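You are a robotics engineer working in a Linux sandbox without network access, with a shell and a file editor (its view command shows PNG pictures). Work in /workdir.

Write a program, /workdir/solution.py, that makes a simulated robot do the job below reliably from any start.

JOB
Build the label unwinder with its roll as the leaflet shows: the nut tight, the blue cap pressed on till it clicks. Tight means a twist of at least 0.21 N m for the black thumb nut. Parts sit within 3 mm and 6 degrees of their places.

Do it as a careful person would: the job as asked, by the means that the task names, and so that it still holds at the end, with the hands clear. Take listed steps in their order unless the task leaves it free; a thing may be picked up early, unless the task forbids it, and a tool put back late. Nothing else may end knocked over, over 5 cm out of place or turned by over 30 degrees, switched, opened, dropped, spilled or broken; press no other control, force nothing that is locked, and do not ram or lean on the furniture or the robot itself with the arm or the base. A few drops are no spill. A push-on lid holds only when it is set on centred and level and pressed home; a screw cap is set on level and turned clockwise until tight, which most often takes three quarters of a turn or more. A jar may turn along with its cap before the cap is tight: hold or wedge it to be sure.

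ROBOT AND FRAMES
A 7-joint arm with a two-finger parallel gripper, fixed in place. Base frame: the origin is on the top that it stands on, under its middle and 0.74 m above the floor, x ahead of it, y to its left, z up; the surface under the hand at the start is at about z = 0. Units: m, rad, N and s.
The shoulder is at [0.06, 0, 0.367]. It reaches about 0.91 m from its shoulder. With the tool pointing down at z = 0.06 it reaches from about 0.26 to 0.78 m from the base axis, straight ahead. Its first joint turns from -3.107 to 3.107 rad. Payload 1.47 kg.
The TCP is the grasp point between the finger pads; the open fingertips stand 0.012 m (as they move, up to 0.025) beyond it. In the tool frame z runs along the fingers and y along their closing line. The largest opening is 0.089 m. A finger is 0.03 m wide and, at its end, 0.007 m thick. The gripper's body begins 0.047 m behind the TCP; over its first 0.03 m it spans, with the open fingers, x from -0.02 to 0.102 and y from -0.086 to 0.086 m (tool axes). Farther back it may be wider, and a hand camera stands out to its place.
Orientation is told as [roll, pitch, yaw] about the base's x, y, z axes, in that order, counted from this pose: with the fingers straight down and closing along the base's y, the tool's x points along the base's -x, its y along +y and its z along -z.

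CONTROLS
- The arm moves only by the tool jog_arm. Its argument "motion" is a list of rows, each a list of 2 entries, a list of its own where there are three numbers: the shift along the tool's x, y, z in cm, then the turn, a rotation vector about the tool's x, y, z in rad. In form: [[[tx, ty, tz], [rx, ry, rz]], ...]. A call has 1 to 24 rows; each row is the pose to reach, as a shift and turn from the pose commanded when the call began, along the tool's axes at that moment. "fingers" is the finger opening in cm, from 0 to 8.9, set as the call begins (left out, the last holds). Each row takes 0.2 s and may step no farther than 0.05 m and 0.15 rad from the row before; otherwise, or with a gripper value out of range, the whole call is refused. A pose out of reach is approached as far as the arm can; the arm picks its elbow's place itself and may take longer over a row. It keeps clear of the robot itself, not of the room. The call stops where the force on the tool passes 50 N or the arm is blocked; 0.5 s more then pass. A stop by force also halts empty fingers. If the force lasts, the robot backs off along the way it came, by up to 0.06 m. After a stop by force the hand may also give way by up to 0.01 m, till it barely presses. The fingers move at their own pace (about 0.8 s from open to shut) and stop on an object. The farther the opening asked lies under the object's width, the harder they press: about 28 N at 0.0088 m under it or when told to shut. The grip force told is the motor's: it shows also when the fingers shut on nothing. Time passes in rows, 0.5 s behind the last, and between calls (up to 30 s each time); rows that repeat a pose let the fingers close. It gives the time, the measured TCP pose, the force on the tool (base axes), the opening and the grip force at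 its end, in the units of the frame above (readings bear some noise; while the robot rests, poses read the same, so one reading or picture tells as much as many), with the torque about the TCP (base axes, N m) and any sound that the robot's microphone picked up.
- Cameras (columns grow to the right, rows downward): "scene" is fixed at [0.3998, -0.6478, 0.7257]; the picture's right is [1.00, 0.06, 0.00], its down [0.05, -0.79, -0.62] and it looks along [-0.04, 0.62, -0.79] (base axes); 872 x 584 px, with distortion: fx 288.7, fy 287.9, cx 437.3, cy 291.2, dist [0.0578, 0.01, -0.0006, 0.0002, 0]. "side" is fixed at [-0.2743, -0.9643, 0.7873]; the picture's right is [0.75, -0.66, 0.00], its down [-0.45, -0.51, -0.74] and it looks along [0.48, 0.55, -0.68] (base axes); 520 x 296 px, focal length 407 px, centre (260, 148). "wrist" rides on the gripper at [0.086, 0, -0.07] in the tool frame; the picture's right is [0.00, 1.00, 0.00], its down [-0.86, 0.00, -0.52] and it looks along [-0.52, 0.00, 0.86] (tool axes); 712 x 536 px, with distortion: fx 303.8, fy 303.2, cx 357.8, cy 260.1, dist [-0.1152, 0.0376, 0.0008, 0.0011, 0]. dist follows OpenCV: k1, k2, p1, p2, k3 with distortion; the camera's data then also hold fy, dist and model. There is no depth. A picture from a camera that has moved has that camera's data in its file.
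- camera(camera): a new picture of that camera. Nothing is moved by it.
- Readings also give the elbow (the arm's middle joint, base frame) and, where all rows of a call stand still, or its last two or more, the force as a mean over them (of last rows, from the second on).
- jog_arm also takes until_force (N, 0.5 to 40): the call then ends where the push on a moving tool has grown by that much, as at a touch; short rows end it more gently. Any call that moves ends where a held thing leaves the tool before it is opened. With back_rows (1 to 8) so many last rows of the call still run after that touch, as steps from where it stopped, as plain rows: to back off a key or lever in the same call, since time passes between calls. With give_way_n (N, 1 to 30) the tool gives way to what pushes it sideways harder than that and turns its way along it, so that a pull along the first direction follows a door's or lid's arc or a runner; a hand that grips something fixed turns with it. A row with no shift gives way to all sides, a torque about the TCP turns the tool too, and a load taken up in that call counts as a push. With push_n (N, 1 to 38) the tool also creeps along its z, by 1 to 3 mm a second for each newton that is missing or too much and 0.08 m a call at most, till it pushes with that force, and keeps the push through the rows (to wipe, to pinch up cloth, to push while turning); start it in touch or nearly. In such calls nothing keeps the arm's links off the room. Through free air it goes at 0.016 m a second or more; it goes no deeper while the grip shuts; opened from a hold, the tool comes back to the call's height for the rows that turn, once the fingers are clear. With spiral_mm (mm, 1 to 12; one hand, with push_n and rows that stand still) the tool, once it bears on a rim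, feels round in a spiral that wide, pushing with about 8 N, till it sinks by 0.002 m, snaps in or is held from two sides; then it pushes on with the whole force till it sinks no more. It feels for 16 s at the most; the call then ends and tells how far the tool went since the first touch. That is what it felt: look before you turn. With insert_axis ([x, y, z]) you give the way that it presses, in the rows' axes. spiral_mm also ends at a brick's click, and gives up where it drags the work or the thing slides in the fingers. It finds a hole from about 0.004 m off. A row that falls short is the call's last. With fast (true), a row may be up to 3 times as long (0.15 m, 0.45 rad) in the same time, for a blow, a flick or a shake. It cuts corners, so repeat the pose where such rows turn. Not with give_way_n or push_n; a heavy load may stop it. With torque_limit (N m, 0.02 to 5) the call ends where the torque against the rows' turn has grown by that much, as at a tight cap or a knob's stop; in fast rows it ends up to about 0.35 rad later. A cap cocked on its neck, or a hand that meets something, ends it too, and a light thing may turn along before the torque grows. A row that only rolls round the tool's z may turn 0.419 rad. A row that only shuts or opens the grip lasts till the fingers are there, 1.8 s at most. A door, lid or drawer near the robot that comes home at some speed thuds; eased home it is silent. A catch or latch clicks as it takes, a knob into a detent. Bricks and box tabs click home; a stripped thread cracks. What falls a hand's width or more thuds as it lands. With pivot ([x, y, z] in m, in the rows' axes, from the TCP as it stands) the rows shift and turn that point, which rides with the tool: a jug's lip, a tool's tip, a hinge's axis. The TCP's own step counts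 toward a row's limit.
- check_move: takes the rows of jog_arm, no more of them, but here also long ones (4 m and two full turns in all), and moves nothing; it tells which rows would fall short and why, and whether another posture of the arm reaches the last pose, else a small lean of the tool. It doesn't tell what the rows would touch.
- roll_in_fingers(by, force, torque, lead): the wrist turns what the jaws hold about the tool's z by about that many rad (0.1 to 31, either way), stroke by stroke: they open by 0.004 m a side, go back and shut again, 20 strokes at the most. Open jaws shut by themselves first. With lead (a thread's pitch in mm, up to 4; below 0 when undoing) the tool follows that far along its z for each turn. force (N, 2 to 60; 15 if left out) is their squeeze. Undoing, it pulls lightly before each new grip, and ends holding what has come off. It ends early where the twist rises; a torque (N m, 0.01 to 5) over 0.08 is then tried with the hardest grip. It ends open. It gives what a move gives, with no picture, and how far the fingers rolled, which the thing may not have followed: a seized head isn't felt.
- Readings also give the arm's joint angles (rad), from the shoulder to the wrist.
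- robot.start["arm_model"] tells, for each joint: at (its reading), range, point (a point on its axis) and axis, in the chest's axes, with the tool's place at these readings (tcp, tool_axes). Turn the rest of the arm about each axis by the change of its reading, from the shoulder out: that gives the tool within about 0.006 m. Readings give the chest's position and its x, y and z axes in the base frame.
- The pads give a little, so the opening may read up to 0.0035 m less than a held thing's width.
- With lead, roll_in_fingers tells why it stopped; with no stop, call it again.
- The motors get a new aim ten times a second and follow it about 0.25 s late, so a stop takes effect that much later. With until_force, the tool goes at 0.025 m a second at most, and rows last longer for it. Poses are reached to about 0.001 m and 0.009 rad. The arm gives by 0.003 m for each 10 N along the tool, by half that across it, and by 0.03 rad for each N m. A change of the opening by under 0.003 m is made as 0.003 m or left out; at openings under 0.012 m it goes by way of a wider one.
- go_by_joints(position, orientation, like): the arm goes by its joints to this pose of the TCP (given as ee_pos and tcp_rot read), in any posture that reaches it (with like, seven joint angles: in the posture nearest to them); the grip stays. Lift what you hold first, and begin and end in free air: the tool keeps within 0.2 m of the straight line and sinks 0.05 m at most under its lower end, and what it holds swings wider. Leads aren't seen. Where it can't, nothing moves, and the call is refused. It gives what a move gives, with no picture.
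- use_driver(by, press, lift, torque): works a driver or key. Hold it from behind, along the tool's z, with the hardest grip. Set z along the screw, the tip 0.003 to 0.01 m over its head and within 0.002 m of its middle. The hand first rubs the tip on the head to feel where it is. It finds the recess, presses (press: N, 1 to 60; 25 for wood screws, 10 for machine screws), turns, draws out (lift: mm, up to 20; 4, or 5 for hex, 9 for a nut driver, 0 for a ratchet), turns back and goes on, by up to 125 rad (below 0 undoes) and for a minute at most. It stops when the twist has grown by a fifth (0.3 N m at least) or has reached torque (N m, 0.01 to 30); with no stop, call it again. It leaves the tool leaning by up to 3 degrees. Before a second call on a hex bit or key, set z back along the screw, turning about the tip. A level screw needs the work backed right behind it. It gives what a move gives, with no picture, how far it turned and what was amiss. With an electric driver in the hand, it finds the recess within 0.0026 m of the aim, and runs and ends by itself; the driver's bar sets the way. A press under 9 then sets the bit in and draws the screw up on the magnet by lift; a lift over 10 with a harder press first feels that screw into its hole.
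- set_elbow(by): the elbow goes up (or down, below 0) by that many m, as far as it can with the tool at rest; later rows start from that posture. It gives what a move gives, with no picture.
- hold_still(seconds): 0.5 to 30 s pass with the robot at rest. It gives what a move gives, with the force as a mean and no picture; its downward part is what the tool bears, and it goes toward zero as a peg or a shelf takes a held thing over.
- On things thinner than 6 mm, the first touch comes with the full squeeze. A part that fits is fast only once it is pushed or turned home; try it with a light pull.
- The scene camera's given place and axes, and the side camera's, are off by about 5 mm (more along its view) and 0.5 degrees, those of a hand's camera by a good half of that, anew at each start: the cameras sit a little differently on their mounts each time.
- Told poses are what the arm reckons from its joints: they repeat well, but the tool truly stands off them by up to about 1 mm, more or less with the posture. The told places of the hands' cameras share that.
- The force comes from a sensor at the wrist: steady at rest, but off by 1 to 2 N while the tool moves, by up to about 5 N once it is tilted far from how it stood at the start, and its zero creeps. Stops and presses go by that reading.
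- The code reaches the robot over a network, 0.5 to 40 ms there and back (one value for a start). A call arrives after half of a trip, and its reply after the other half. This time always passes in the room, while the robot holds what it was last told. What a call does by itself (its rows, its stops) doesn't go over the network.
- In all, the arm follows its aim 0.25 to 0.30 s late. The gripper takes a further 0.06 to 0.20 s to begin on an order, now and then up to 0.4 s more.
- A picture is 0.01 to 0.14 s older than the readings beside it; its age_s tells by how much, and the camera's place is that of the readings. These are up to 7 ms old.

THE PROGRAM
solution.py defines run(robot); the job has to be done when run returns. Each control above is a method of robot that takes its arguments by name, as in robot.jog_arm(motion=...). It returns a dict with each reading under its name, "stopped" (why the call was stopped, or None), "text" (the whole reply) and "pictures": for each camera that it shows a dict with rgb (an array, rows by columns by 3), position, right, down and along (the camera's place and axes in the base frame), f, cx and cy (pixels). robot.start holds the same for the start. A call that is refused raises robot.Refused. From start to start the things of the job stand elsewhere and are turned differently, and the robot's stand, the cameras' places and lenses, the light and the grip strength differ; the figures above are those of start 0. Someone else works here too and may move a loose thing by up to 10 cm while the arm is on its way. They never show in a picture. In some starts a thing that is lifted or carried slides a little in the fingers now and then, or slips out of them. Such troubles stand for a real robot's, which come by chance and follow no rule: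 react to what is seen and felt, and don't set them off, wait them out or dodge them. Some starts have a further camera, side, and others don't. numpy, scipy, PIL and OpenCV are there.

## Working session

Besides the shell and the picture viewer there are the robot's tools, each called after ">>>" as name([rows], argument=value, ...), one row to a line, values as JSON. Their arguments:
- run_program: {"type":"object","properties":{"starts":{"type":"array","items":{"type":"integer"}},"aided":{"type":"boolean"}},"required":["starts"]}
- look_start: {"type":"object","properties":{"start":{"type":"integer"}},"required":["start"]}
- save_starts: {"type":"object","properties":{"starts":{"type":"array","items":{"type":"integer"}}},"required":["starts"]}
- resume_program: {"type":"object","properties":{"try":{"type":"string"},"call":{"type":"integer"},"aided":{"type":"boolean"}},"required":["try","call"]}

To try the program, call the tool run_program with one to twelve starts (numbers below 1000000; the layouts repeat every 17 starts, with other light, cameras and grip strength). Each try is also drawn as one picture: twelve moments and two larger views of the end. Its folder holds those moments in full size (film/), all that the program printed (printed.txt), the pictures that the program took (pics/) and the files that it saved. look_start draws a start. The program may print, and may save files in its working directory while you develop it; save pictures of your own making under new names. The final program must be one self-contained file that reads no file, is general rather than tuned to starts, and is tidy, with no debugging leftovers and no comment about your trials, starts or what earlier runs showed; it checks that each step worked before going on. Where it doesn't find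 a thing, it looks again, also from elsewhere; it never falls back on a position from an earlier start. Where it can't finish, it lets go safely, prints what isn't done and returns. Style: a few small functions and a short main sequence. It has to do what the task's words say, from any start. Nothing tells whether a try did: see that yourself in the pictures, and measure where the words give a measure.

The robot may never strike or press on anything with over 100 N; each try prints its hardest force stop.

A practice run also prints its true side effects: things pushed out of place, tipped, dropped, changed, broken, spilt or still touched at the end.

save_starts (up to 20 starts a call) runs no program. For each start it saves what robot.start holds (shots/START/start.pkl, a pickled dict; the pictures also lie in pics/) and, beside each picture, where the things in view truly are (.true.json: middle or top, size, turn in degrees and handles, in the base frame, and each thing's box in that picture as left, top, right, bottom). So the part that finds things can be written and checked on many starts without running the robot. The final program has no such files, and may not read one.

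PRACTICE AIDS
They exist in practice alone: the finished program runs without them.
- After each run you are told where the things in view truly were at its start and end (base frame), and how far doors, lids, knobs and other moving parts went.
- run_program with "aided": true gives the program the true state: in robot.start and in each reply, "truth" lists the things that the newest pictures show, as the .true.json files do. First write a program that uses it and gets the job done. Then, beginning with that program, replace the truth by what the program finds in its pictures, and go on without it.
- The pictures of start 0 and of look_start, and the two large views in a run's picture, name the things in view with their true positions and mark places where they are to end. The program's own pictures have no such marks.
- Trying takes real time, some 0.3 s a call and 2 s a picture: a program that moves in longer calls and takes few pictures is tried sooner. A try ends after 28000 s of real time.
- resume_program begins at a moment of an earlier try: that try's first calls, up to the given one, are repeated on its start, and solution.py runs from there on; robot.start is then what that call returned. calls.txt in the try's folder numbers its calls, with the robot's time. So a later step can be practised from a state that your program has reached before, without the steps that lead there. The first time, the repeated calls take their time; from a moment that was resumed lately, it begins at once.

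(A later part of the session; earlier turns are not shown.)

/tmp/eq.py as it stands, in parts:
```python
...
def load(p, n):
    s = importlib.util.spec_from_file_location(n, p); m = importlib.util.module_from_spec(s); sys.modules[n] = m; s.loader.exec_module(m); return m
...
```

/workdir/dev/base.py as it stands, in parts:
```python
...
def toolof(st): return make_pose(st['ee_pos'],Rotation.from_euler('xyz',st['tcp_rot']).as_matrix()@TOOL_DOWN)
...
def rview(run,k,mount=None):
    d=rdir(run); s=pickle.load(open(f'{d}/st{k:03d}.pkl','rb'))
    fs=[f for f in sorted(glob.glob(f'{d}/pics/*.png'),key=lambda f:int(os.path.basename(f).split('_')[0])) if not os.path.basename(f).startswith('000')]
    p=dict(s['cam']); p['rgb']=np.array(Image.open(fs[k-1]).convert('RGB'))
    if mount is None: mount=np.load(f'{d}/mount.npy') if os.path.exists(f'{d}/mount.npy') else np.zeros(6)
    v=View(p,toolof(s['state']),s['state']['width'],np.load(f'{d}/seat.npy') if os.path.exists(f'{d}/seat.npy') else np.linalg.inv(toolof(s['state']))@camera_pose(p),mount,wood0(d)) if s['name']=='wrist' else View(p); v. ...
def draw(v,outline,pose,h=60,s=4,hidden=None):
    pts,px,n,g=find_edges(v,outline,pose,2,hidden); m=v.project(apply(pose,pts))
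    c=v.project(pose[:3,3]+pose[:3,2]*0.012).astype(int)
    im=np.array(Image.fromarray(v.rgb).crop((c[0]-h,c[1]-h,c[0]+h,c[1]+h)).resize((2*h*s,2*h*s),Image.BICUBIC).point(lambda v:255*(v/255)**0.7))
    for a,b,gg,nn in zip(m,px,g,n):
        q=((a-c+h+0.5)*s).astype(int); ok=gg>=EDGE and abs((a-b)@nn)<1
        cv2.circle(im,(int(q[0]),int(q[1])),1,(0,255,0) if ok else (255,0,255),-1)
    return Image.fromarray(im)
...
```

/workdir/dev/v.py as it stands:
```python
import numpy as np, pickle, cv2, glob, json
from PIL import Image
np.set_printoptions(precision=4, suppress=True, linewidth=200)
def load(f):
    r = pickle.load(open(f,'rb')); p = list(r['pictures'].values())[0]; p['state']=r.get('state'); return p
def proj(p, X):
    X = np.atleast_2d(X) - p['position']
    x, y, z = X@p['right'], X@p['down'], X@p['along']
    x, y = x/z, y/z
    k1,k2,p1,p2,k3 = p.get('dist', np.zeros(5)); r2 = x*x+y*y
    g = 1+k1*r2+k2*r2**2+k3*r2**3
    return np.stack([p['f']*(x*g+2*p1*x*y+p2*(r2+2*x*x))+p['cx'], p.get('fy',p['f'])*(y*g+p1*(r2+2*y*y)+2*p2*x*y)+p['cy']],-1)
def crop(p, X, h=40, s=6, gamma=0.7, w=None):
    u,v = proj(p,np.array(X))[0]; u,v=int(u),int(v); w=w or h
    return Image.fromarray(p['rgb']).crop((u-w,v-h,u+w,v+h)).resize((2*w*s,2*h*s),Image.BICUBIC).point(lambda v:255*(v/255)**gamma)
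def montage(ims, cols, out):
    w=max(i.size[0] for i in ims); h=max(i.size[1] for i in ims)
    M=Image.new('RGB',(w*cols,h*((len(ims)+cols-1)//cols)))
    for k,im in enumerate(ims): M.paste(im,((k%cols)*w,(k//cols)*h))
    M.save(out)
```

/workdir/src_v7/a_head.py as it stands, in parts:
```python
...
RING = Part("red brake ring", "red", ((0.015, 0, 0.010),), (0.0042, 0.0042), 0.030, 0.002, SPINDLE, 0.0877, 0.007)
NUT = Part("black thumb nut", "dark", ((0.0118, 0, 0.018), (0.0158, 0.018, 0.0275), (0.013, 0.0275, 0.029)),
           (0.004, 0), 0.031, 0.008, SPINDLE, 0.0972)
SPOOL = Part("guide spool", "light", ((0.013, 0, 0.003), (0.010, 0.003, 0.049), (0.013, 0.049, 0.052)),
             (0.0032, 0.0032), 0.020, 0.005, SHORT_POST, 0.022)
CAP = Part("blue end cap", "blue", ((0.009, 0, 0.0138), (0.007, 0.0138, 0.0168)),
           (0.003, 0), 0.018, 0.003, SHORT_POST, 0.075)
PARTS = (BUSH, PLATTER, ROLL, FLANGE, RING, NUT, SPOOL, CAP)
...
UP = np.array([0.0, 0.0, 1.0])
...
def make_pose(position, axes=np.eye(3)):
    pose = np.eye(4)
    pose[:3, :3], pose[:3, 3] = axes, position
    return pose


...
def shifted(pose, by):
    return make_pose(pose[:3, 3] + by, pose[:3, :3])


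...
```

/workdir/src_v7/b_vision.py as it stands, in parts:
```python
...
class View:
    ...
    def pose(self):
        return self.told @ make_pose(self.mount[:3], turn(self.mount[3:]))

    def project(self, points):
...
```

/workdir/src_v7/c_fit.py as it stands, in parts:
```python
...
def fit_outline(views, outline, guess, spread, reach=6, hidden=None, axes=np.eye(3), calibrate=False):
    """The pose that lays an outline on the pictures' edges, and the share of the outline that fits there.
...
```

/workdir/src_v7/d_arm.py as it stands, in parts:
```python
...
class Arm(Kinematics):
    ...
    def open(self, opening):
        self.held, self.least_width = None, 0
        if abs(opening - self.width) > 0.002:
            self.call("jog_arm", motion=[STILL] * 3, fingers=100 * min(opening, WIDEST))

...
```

View /tmp/r8.png

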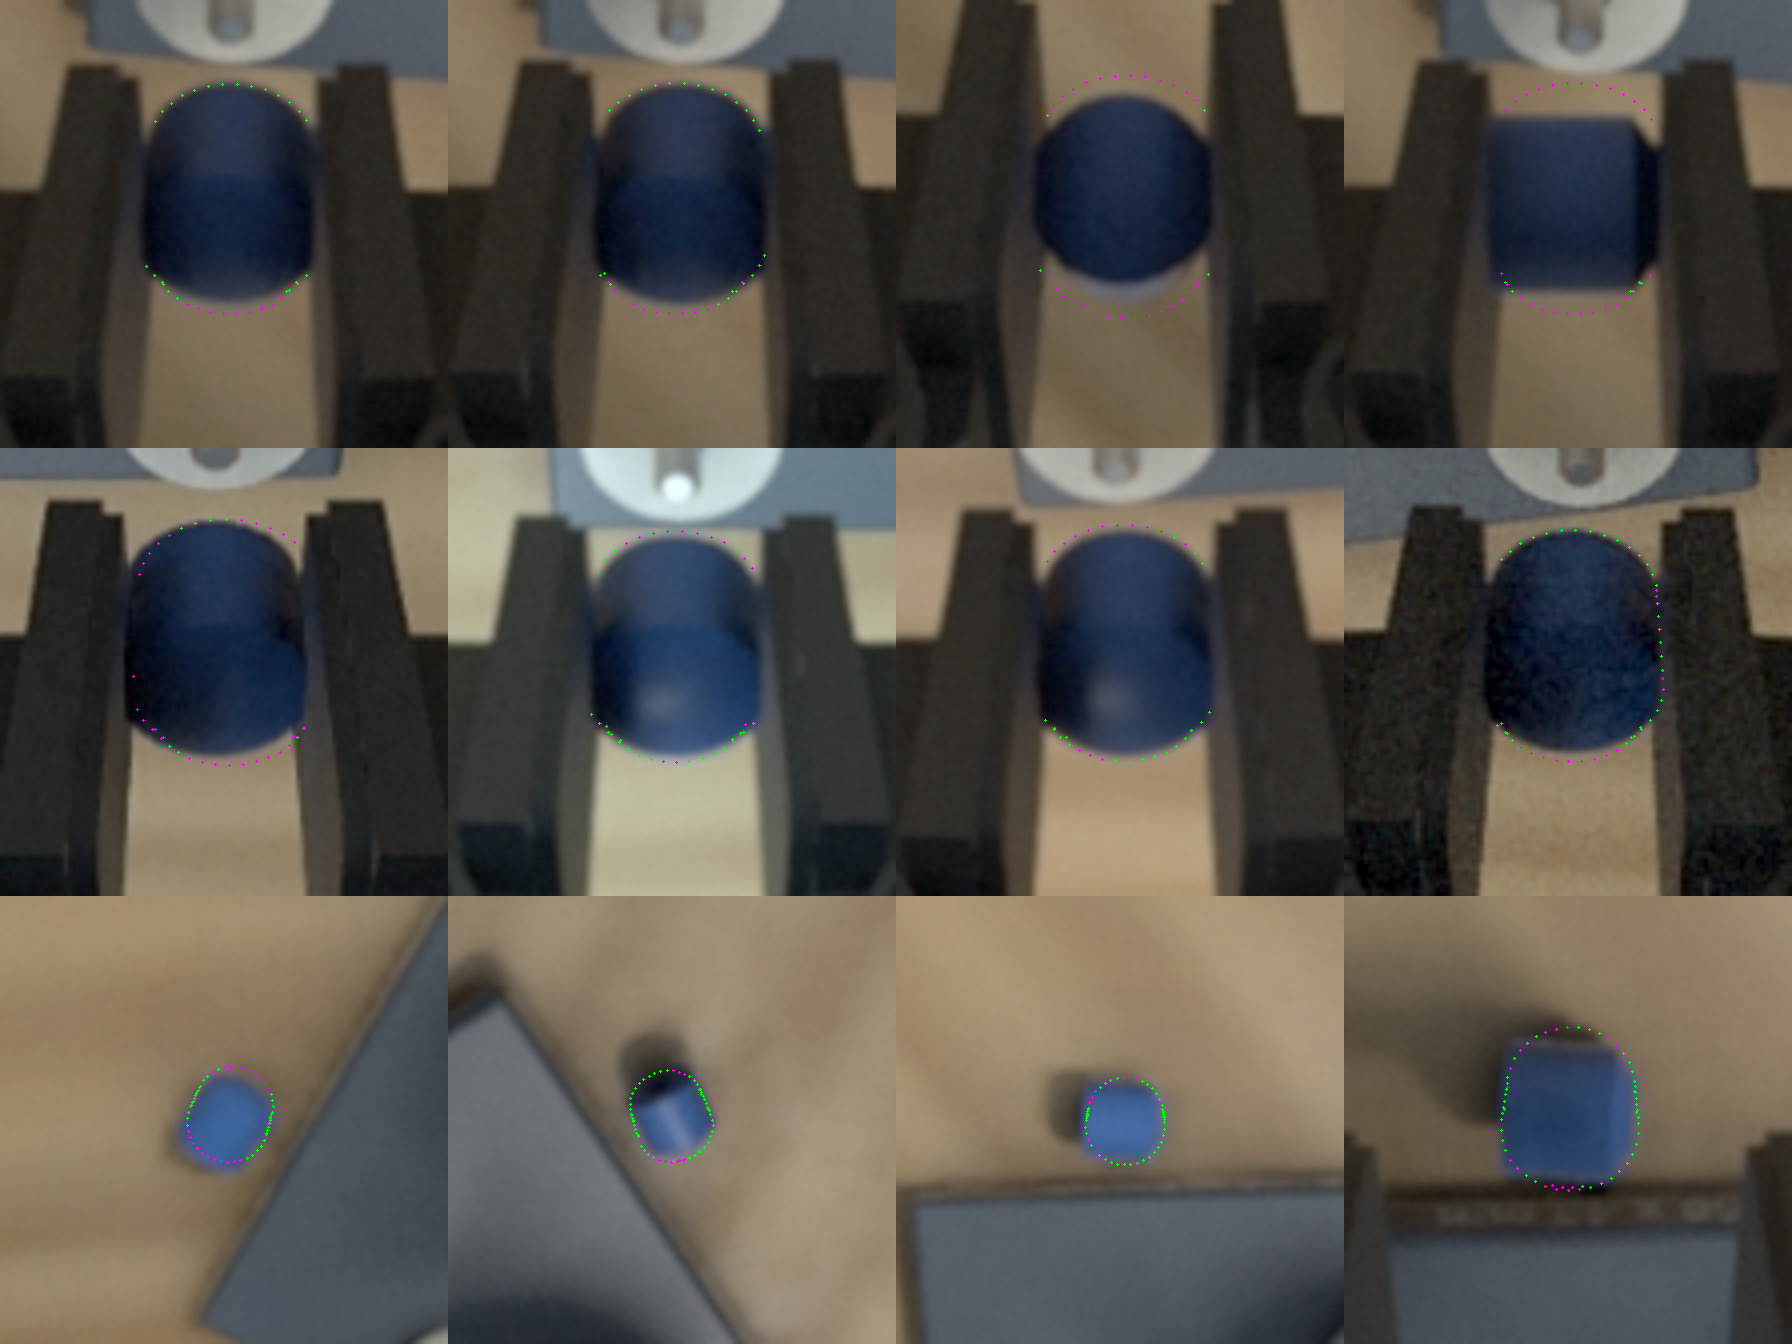

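```bash
cd /workdir; cat > dev/inhand.py <<'EOF'
exec(open('dev/base.py').read())
np.set_printoptions(precision=1,suppress=True,linewidth=200)
N={p.name:p for p in PARTS}
def inhand_cases(pat='0[1-9]*'):
    for d in sorted(glob.glob('runs/'+pat)):
        run=os.path.basename(d)
        if not os.path.exists(d+'/log.txt') or not os.path.exists(d+'/seat.npy'): continue
        L=open(d+'/log.txt').read().split('\n')
        for i,l in enumerate(L):
            m=re.match(r'  #\d+ pic (\d+) wrist',l)
            if not m: continue
            f=re.match(r' fit_outline (.*?) \[(.*?)\] tilt ([\d.]+) yaw \S+ d=\[(.*?)\] q=([\d.]+)',L[i+1])
            if not f or f[1] not in N: continue
            part=N[f[1]]; k=int(m[1]); s=pickle.load(open(f'{d}/st{k:03d}.pkl','rb')); st=s['state']
            if abs(st['width']-part.width)>0.004 or st['grip_force']<3: continue
            T=toolof(st)
            if T[2,2]>-0.998 or float(f[3])>3: continue
            t=[t for t in s['truth'] or [] if part.name.split()[-1] in t['name']]
            post=np.array(f[2].split(),float)/1000; prior=post-np.array(f[4].split(),float)/1000
            yield run,k,part,T,prior,post,float(f[5]),(t[0] if t else None)
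if __name__=='__main__':
    import collections; S=collections.defaultdict(list)
    for run,k,part,T,prior,post,q,t in inhand_cases():
        if t is None: continue
        foot=np.array(t['centre'])-part.height/2*UP; R=T[:3,:3]
        S[part.name].append((run,k,1000*(prior-foot)@R,1000*(post-foot)@R,q,t['tilt']%180))
    for n,v in S.items():
        ok=[r for r in v if np.abs(r[2]).max()<2.5 and r[5]<3]; a=np.array([r[2] for r in ok]); b=np.array([r[3] for r in ok])
        print(n,len(ok),'prior mean',a.mean(0),'sd',a.std(0),'max',np.abs(a).max(0),'| fit mean',b.mean(0),'sd',b.std(0),'max',np.abs(b).max(0),'q',np.percentile([r[4] for r in ok],[0,10,50]).round(2).tolist())
        for r in v:
            if r not in ok if False else not (np.abs(r[2]).max()<2.5 and r[5]<3): print('    moved',r[0],r[1],r[2],r[3],r[4],'tilt',r[5])
EOF
python3 dev/inhand.py
```

```text
green bush 39 prior mean [-0.2  0.   0.1] sd [0.7 0.5 0.5] max [1.8 1.  2.1] | fit mean [-0.3 -0.1 -0.1] sd [0.9 0.7 0.8] max [3.6 2.  3.3] q [0.93, 0.96, 1.0]
    moved 013_start21 12 [0.3 0.6 3.9] [0.1 0.4 0.6] 1.0 tilt 0
grey platter 31 prior mean [-0.9  0.2  0.5] sd [0.6 0.4 0.4] max [2.1 1.2 1.1] | fit mean [-0.2  0.  -0.5] sd [0.7 0.6 0.5] max [1.4 1.5 1.7] q [0.78, 0.8, 0.93]
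    moved 013_start13 23 [-2.9 -0.   0.2] [-3.1  1.5  1.8] 0.85 tilt 0
    moved 013_start13 38 [-3.1  1.4 -5.3] [-0.4  1.  -6. ] 0.49 tilt 0
    moved 019_start2 22 [-2.6  0.9  0.8] [-2.   0.6 -0.7] 0.84 tilt 0
    moved 019_start9 22 [-2.5  0.2  0.1] [-1.8 -0.  -0.9] 0.98 tilt 0
label roll 34 prior mean [-0.2  0.1  0. ] sd [0.8 0.4 0.4] max [2.4 1.3 1. ] | fit mean [-0.1 -0.  -0.3] sd [0.8 0.5 0.5] max [1.8 1.4 1.3] q [0.85, 0.88, 0.94]
orange flange 31 prior mean [-0.2  0.1  0.2] sd [0.7 0.5 0.3] max [1.9 1.1 1. ] | fit mean [ 0.1 -0.1 -0.4] sd [0.7 0.5 0.5] max [1.5 1.4 1.5] q [0.98, 0.98, 1.0]
    moved 020_start9 46 [-2.9 -0.4 -0.8] [-2.1 -0.6 -3.1] 0.35 tilt 14
red brake ring 26 prior mean [0.  0.2 0.2] sd [0.7 0.4 0.5] max [1.4 0.9 1.2] | fit mean [-0.8 -0.   0.7] sd [0.7 0.5 0.4] max [2.4 1.3 1.5] q [0.84, 0.87, 0.91]
    moved 019_start6 47 [-0.7  0.6  0.2] [-0.8 -0.8 -0.5] 0.91 tilt 179
black thumb nut 26 prior mean [ 0.1  0.1 -0.2] sd [0.8 0.5 0.5] max [1.5 1.2 2. ] | fit mean [ 0.5 -0.1 -0.7] sd [0.8 0.6 0.5] max [1.6 1.6 1.6] q [0.82, 0.92, 0.98]
blue end cap 22 prior mean [-0.1  0.2  0.1] sd [0.7 0.5 0.4] max [2.  1.3 0.8] | fit mean [-0.9  0.1  1. ] sd [0.7 0.6 0.5] max [2.6 1.3 2. ] q [0.72, 0.74, 0.83]
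    moved 023_start6 99 [ 0.5 -0.8  0.6] [-0.4 -0.3  1.8] 0.42 tilt 88
    moved 035_start1019 66 [ 1.  -0.3  9.1] [ 1.3 -0.3  9. ] 0.18 tilt 55
    moved 035_start1019 81 [-0.7  0.3  0.5] [0.2 1.2 2.3] 0.5 tilt 90
    moved 035_start1019 82 [1.  0.2 5.4] [0.5 0.4 2.3] 0.44 tilt 89
    moved 035_start1019 88 [0.5 0.2 0.1] [ 4.   0.8 -1.6] 0.33 tilt 90
guide spool 14 prior mean [-0.6  0.2  0.3] sd [0.6 0.4 0.4] max [1.9 1.  0.9] | fit mean [-1.9 -0.1 -0.1] sd [0.9 0.4 0.5] max [3.6 1.1 1.3] q [0.78, 0.8, 0.84]
    moved 023_start6 84 [-0.6  0.4  0.2] [-3.  -0.7  0.1] 0.84 tilt 179
```

```bash
cd /workdir; python3 - <<'EOF'
import json
for t in json.load(open('shots/1019/pics/000_scene.true.json')):
    if isinstance(t,dict) and any(k in t['name'] for k in ('cap','spool','ring','nut','bush')): print(t['name'],t.get('size'),t.get('centre'))
EOF
cat > /tmp/r9.py <<'EOF'
exec(open('dev/base.py').read())
ims=[]
for run,k in (('035_start1019',81),('035_start1019',82),('035_start1019',88),('035_start1016',56),('035_start1016',63),('035_start1016',78),('035_start1016',87),('023_start6',99)):
    v=rview(run,k); t=[t for t in v.truth if 'cap' in t['name']][0]; c=v.project(np.array(t['centre'])).astype(int); h=40
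    ims.append(Image.fromarray(v.rgb).crop((c[0]-h,c[1]-h,c[0]+h,c[1]+h)).resize((400,400),Image.BICUBIC).point(lambda v:255*(v/255)**0.6))
    print(run,k,np.linalg.norm(v.pose[:3,3]-t['centre']).round(4),v.focal)
montage(ims,4,'/tmp/r9.png')
EOF
python3 /tmp/r9.py
```

```text
035_start1019 81 0.126 [303.8 303.2]
035_start1019 82 0.1246 [303.8 303.2]
035_start1019 88 0.1264 [303.8 303.2]
035_start1016 56 0.133 [303.8 303.2]
035_start1016 63 0.1119 [303.8 303.2]
035_start1016 78 0.1163 [303.8 303.2]
035_start1016 87 0.1208 [303.8 303.2]
023_start6 99 0.1298 [303.8 303.2]
```

View /tmp/r9.png

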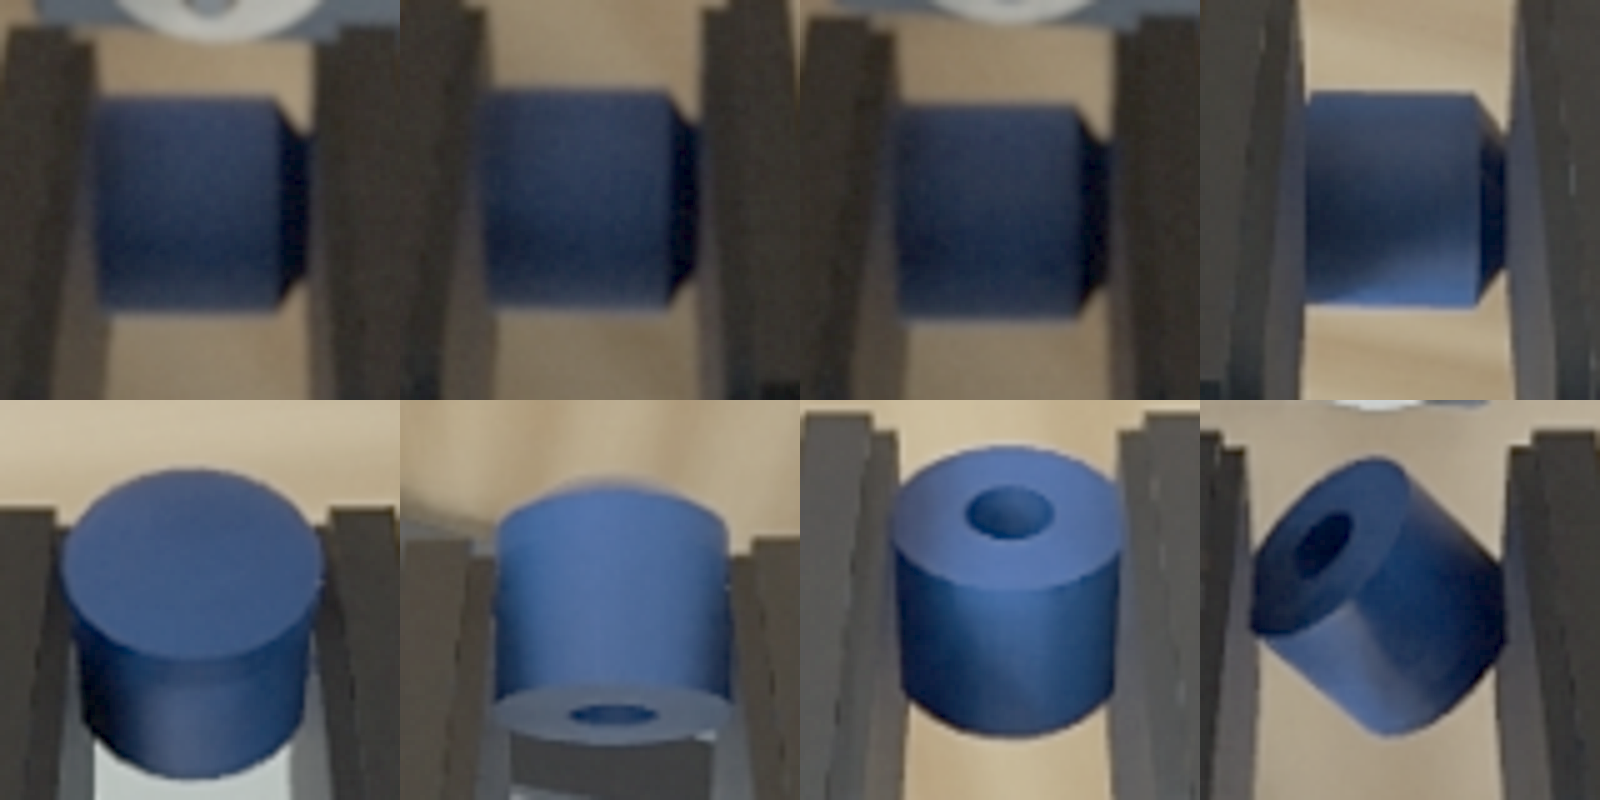

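```bash
cd /workdir; cat > /tmp/r10.py <<'EOF'
exec(open('dev/inhand.py').read().split("if __name__")[0])
from dataclasses import replace
C=[c for c in inhand_cases('0[2-9]*') if c[2] is CAP and (c[7] is None or c[7]['tilt']<3) and c[6]>0.65]
V=[rview(c[0],c[1]) for c in C]; print(len(C))
for shape in (CAP.shape,((0.009,0,0.014),(0.0055,0.014,0.017)),((0.009,0,0.0138),(0.0055,0.0138,0.017)),((0.009,0,0.0135),(0.0055,0.0135,0.017)),((0.0089,0,0.0137),(0.0055,0.0137,0.017))):
    part=replace(CAP,shape=shape)
    for sx in (0.0007,0):
        D=[]
        for c,v in zip(C,V):
            P,q=fit_outline([v],partial(part_outline,part),make_pose(c[4]),(sx,0.0004,0.002,0,0.01 if sx else 0,0),4,axes=v.tool[:3,:3]); D.append(np.r_[1000*(P[:3,3]-c[4])@v.tool[:3,:3],q])
        D=np.array(D); print(shape,sx,'d mean',D[:,:3].mean(0),'sd',D[:,:3].std(0),'q',np.percentile(D[:,3],[0,10,50]).round(2).tolist())
EOF
python3 /tmp/r10.py
```

```text
66
((0.009, 0, 0.0138), (0.007, 0.0138, 0.0168)) 0.0007 d mean [-0.9 -0.2  0.9] sd [0.3 0.5 0.5] q [0.7, 0.74, 0.81]
((0.009, 0, 0.0138), (0.007, 0.0138, 0.0168)) 0 d mean [-0.  -0.2 -0.1] sd [0.  0.5 0.4] q [0.69, 0.73, 0.77]
((0.009, 0, 0.014), (0.0055, 0.014, 0.017)) 0.0007 d mean [-0.3 -0.2  0.1] sd [0.3 0.5 0.5] q [0.96, 0.97, 1.0]
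((0.009, 0, 0.014), (0.0055, 0.014, 0.017)) 0 d mean [ 0.  -0.2 -0.2] sd [0.  0.5 0.5] q [0.91, 0.97, 1.0]
((0.009, 0, 0.0138), (0.0055, 0.0138, 0.017)) 0.0007 d mean [ 0.  -0.2 -0.3] sd [0.3 0.5 0.5] q [0.88, 0.92, 0.95]
((0.009, 0, 0.0138), (0.0055, 0.0138, 0.017)) 0 d mean [ 0.  -0.2 -0.3] sd [0.  0.5 0.5] q [0.86, 0.92, 0.95]
((0.009, 0, 0.0135), (0.0055, 0.0135, 0.017)) 0.0007 d mean [ 0.4 -0.2 -0.9] sd [0.3 0.5 0.5] q [0.88, 0.94, 0.95]
((0.009, 0, 0.0135), (0.0055, 0.0135, 0.017)) 0 d mean [-0.  -0.2 -0.5] sd [0.  0.5 0.5] q [0.85, 0.92, 0.95]
((0.0089, 0, 0.0137), (0.0055, 0.0137, 0.017)) 0.0007 d mean [ 0.6 -0.2 -1. ] sd [0.3 0.5 0.5] q [0.9, 0.92, 0.95]
((0.0089, 0, 0.0137), (0.0055, 0.0137, 0.017)) 0 d mean [-0.  -0.2 -0.4] sd [0.  0.5 0.5] q [0.8, 0.91, 0.95]
```

```bash
cd /workdir; sed -i 's/((0.009, 0, 0.0138), (0.007, 0.0138, 0.0168))/((0.009, 0, 0.014), (0.0055, 0.014, 0.017))/' src/a_head.py; cat > /tmp/r11.py <<'EOF'
exec(open('dev/inhand.py').read().split("if __name__")[0])
A=list(inhand_cases('0[23]*')); ims=[]
for part in PARTS[:7]:
    C=[c for c in A if c[2] is part and (c[7] is None or c[7]['tilt']%180<3) and c[6]>0.65]
    V=[rview(c[0],c[1]) for c in C]
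    for sx in (0.0007,0.0002,0):
        D=[]
        for c,v in zip(C,V):
            P,q=fit_outline([v],partial(part_outline,part),make_pose(c[4]),(sx,0.0004,0.002,0,0.01 if sx>0.0005 else 0,0),4,axes=v.tool[:3,:3]); D.append(np.r_[1000*(P[:3,3]-c[4])@v.tool[:3,:3],q])
            if sx==0 and len(D) in (3,9) and part in (RING,SPOOL,NUT): ims.append(draw(v,partial(part_outline,part),shifted(P,0*UP),85,3))
        D=np.array(D); print(part.name,len(C),sx,'d mean',D[:,:3].mean(0),'sd',D[:,:3].std(0),'max x',np.abs(D[:,0]).max().round(1),'q',np.percentile(D[:,3],[0,10,50]).round(2).tolist())
montage(ims,3,'/tmp/r11.png')
print([(c[0],c[1],c[2].name,c[6],None if c[7] is None else c[7]['tilt']) for c in A if c[6]<=0.65])
EOF
python3 /tmp/r11.py
```

```text
green bush 73 0.0007 d mean [ 0.  -0.1 -0.4] sd [0.3 0.5 0.4] max x 0.8 q [0.86, 0.96, 1.0]
green bush 73 0.0002 d mean [ 0.  -0.1 -0.4] sd [0.1 0.5 0.4] max x 0.3 q [0.86, 0.95, 1.0]
green bush 73 0 d mean [-0.  -0.1 -0.3] sd [0.  0.5 0.4] max x 0.0 q [0.86, 0.95, 1.0]
grey platter 68 0.0007 d mean [ 0.8 -0.1 -0.9] sd [0.3 0.4 1.1] max x 1.6 q [0.64, 0.78, 0.92]
grey platter 68 0.0002 d mean [ 0.5 -0.1 -0.8] sd [0.2 0.4 1.1] max x 1.2 q [0.54, 0.72, 0.79]
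grey platter 68 0 d mean [ 0.  -0.1 -0.5] sd [0.  0.4 1. ] max x 0.0 q [0.44, 0.53, 0.66]
label roll 70 0.0007 d mean [ 0.  -0.1 -0.5] sd [0.3 0.4 0.4] max x 1.0 q [0.81, 0.88, 0.94]
label roll 70 0.0002 d mean [ 0.1 -0.1 -0.5] sd [0.2 0.4 0.4] max x 0.6 q [0.82, 0.88, 0.94]
label roll 70 0 d mean [-0.  -0.1 -0.4] sd [0.  0.4 0.4] max x 0.0 q [0.7, 0.83, 0.92]
orange flange 68 0.0007 d mean [ 0.5 -0.1 -0.5] sd [0.2 0.4 0.9] max x 1.3 q [0.97, 0.99, 1.0]
orange flange 68 0.0002 d mean [ 0.4 -0.1 -0.4] sd [0.2 0.4 0.9] max x 1.1 q [0.91, 0.98, 1.0]
orange flange 68 0 d mean [-0.  -0.1 -0. ] sd [0.  0.4 0.8] max x 0.0 q [0.47, 0.78, 0.95]
red brake ring 66 0.0007 d mean [-0.7 -0.2  0.3] sd [0.2 0.5 0.3] max x 1.1 q [0.79, 0.87, 0.93]
red brake ring 66 0.0002 d mean [-0.2 -0.2 -0.3] sd [0.1 0.5 0.4] max x 0.3 q [0.75, 0.81, 0.88]
red brake ring 66 0 d mean [ 0.  -0.2 -0.5] sd [0.  0.5 0.4] max x 0.0 q [0.73, 0.79, 0.87]
black thumb nut 66 0.0007 d mean [ 0.4 -0.1 -0.9] sd [0.3 0.5 0.6] max x 1.4 q [0.75, 0.92, 0.98]
black thumb nut 66 0.0002 d mean [ 0.2 -0.1 -0.6] sd [0.1 0.5 0.5] max x 0.6 q [0.78, 0.91, 0.96]
black thumb nut 66 0 d mean [-0.  -0.1 -0.4] sd [0.  0.5 0.5] max x 0.0 q [0.72, 0.88, 0.96]
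guide spool 57 0.0007 d mean [-0.6 -0.1 -0.7] sd [1.2 0.4 0.6] max x 2.5 q [0.63, 0.78, 0.87]
guide spool 57 0.0002 d mean [ 0.2 -0.1 -0.7] sd [0.1 0.4 0.3] max x 0.5 q [0.44, 0.72, 0.9]
guide spool 57 0 d mean [ 0.  -0.1 -0.6] sd [0.  0.4 0.3] max x 0.0 q [0.55, 0.71, 0.83]
[('020_start9', 46, 'orange flange', 0.35, 14), ('021_start26', 14, 'grey platter', 0.41, None), ('021_start27', 22, 'orange flange', 0.55, None), ('021_start28', 49, 'guide spool', 0.57, None), ('021_start29', 24, 'grey platter', 0.49, None), ('023_start6', 99, 'blue end cap', 0.42, 88), ('024_start53', 16, 'grey platter', 0.21, None), ('024_start54', 51, 'guide spool', 0.56, None), ('024_start59', 40, 'black thumb nut', 0.21, None), ('030_start202', 61, 'guide spool', 0.48, None), ('030_start230', 44, 'guide spool', 0.56, None), ('030_start72', 27, 'label roll', 0.6, None), ('031_start76', 34, 'guide spool', 0.37, None), ('035_start1019', 66, 'blue end cap', 0.18, 55), ('035_start1019', 81, 'blue end cap', 0.5, 90), ('035_start1019', 82, 'blue end cap', 0.44, 89), ('035_start1019', 88, 'blue end cap', 0.33, 90)]
```

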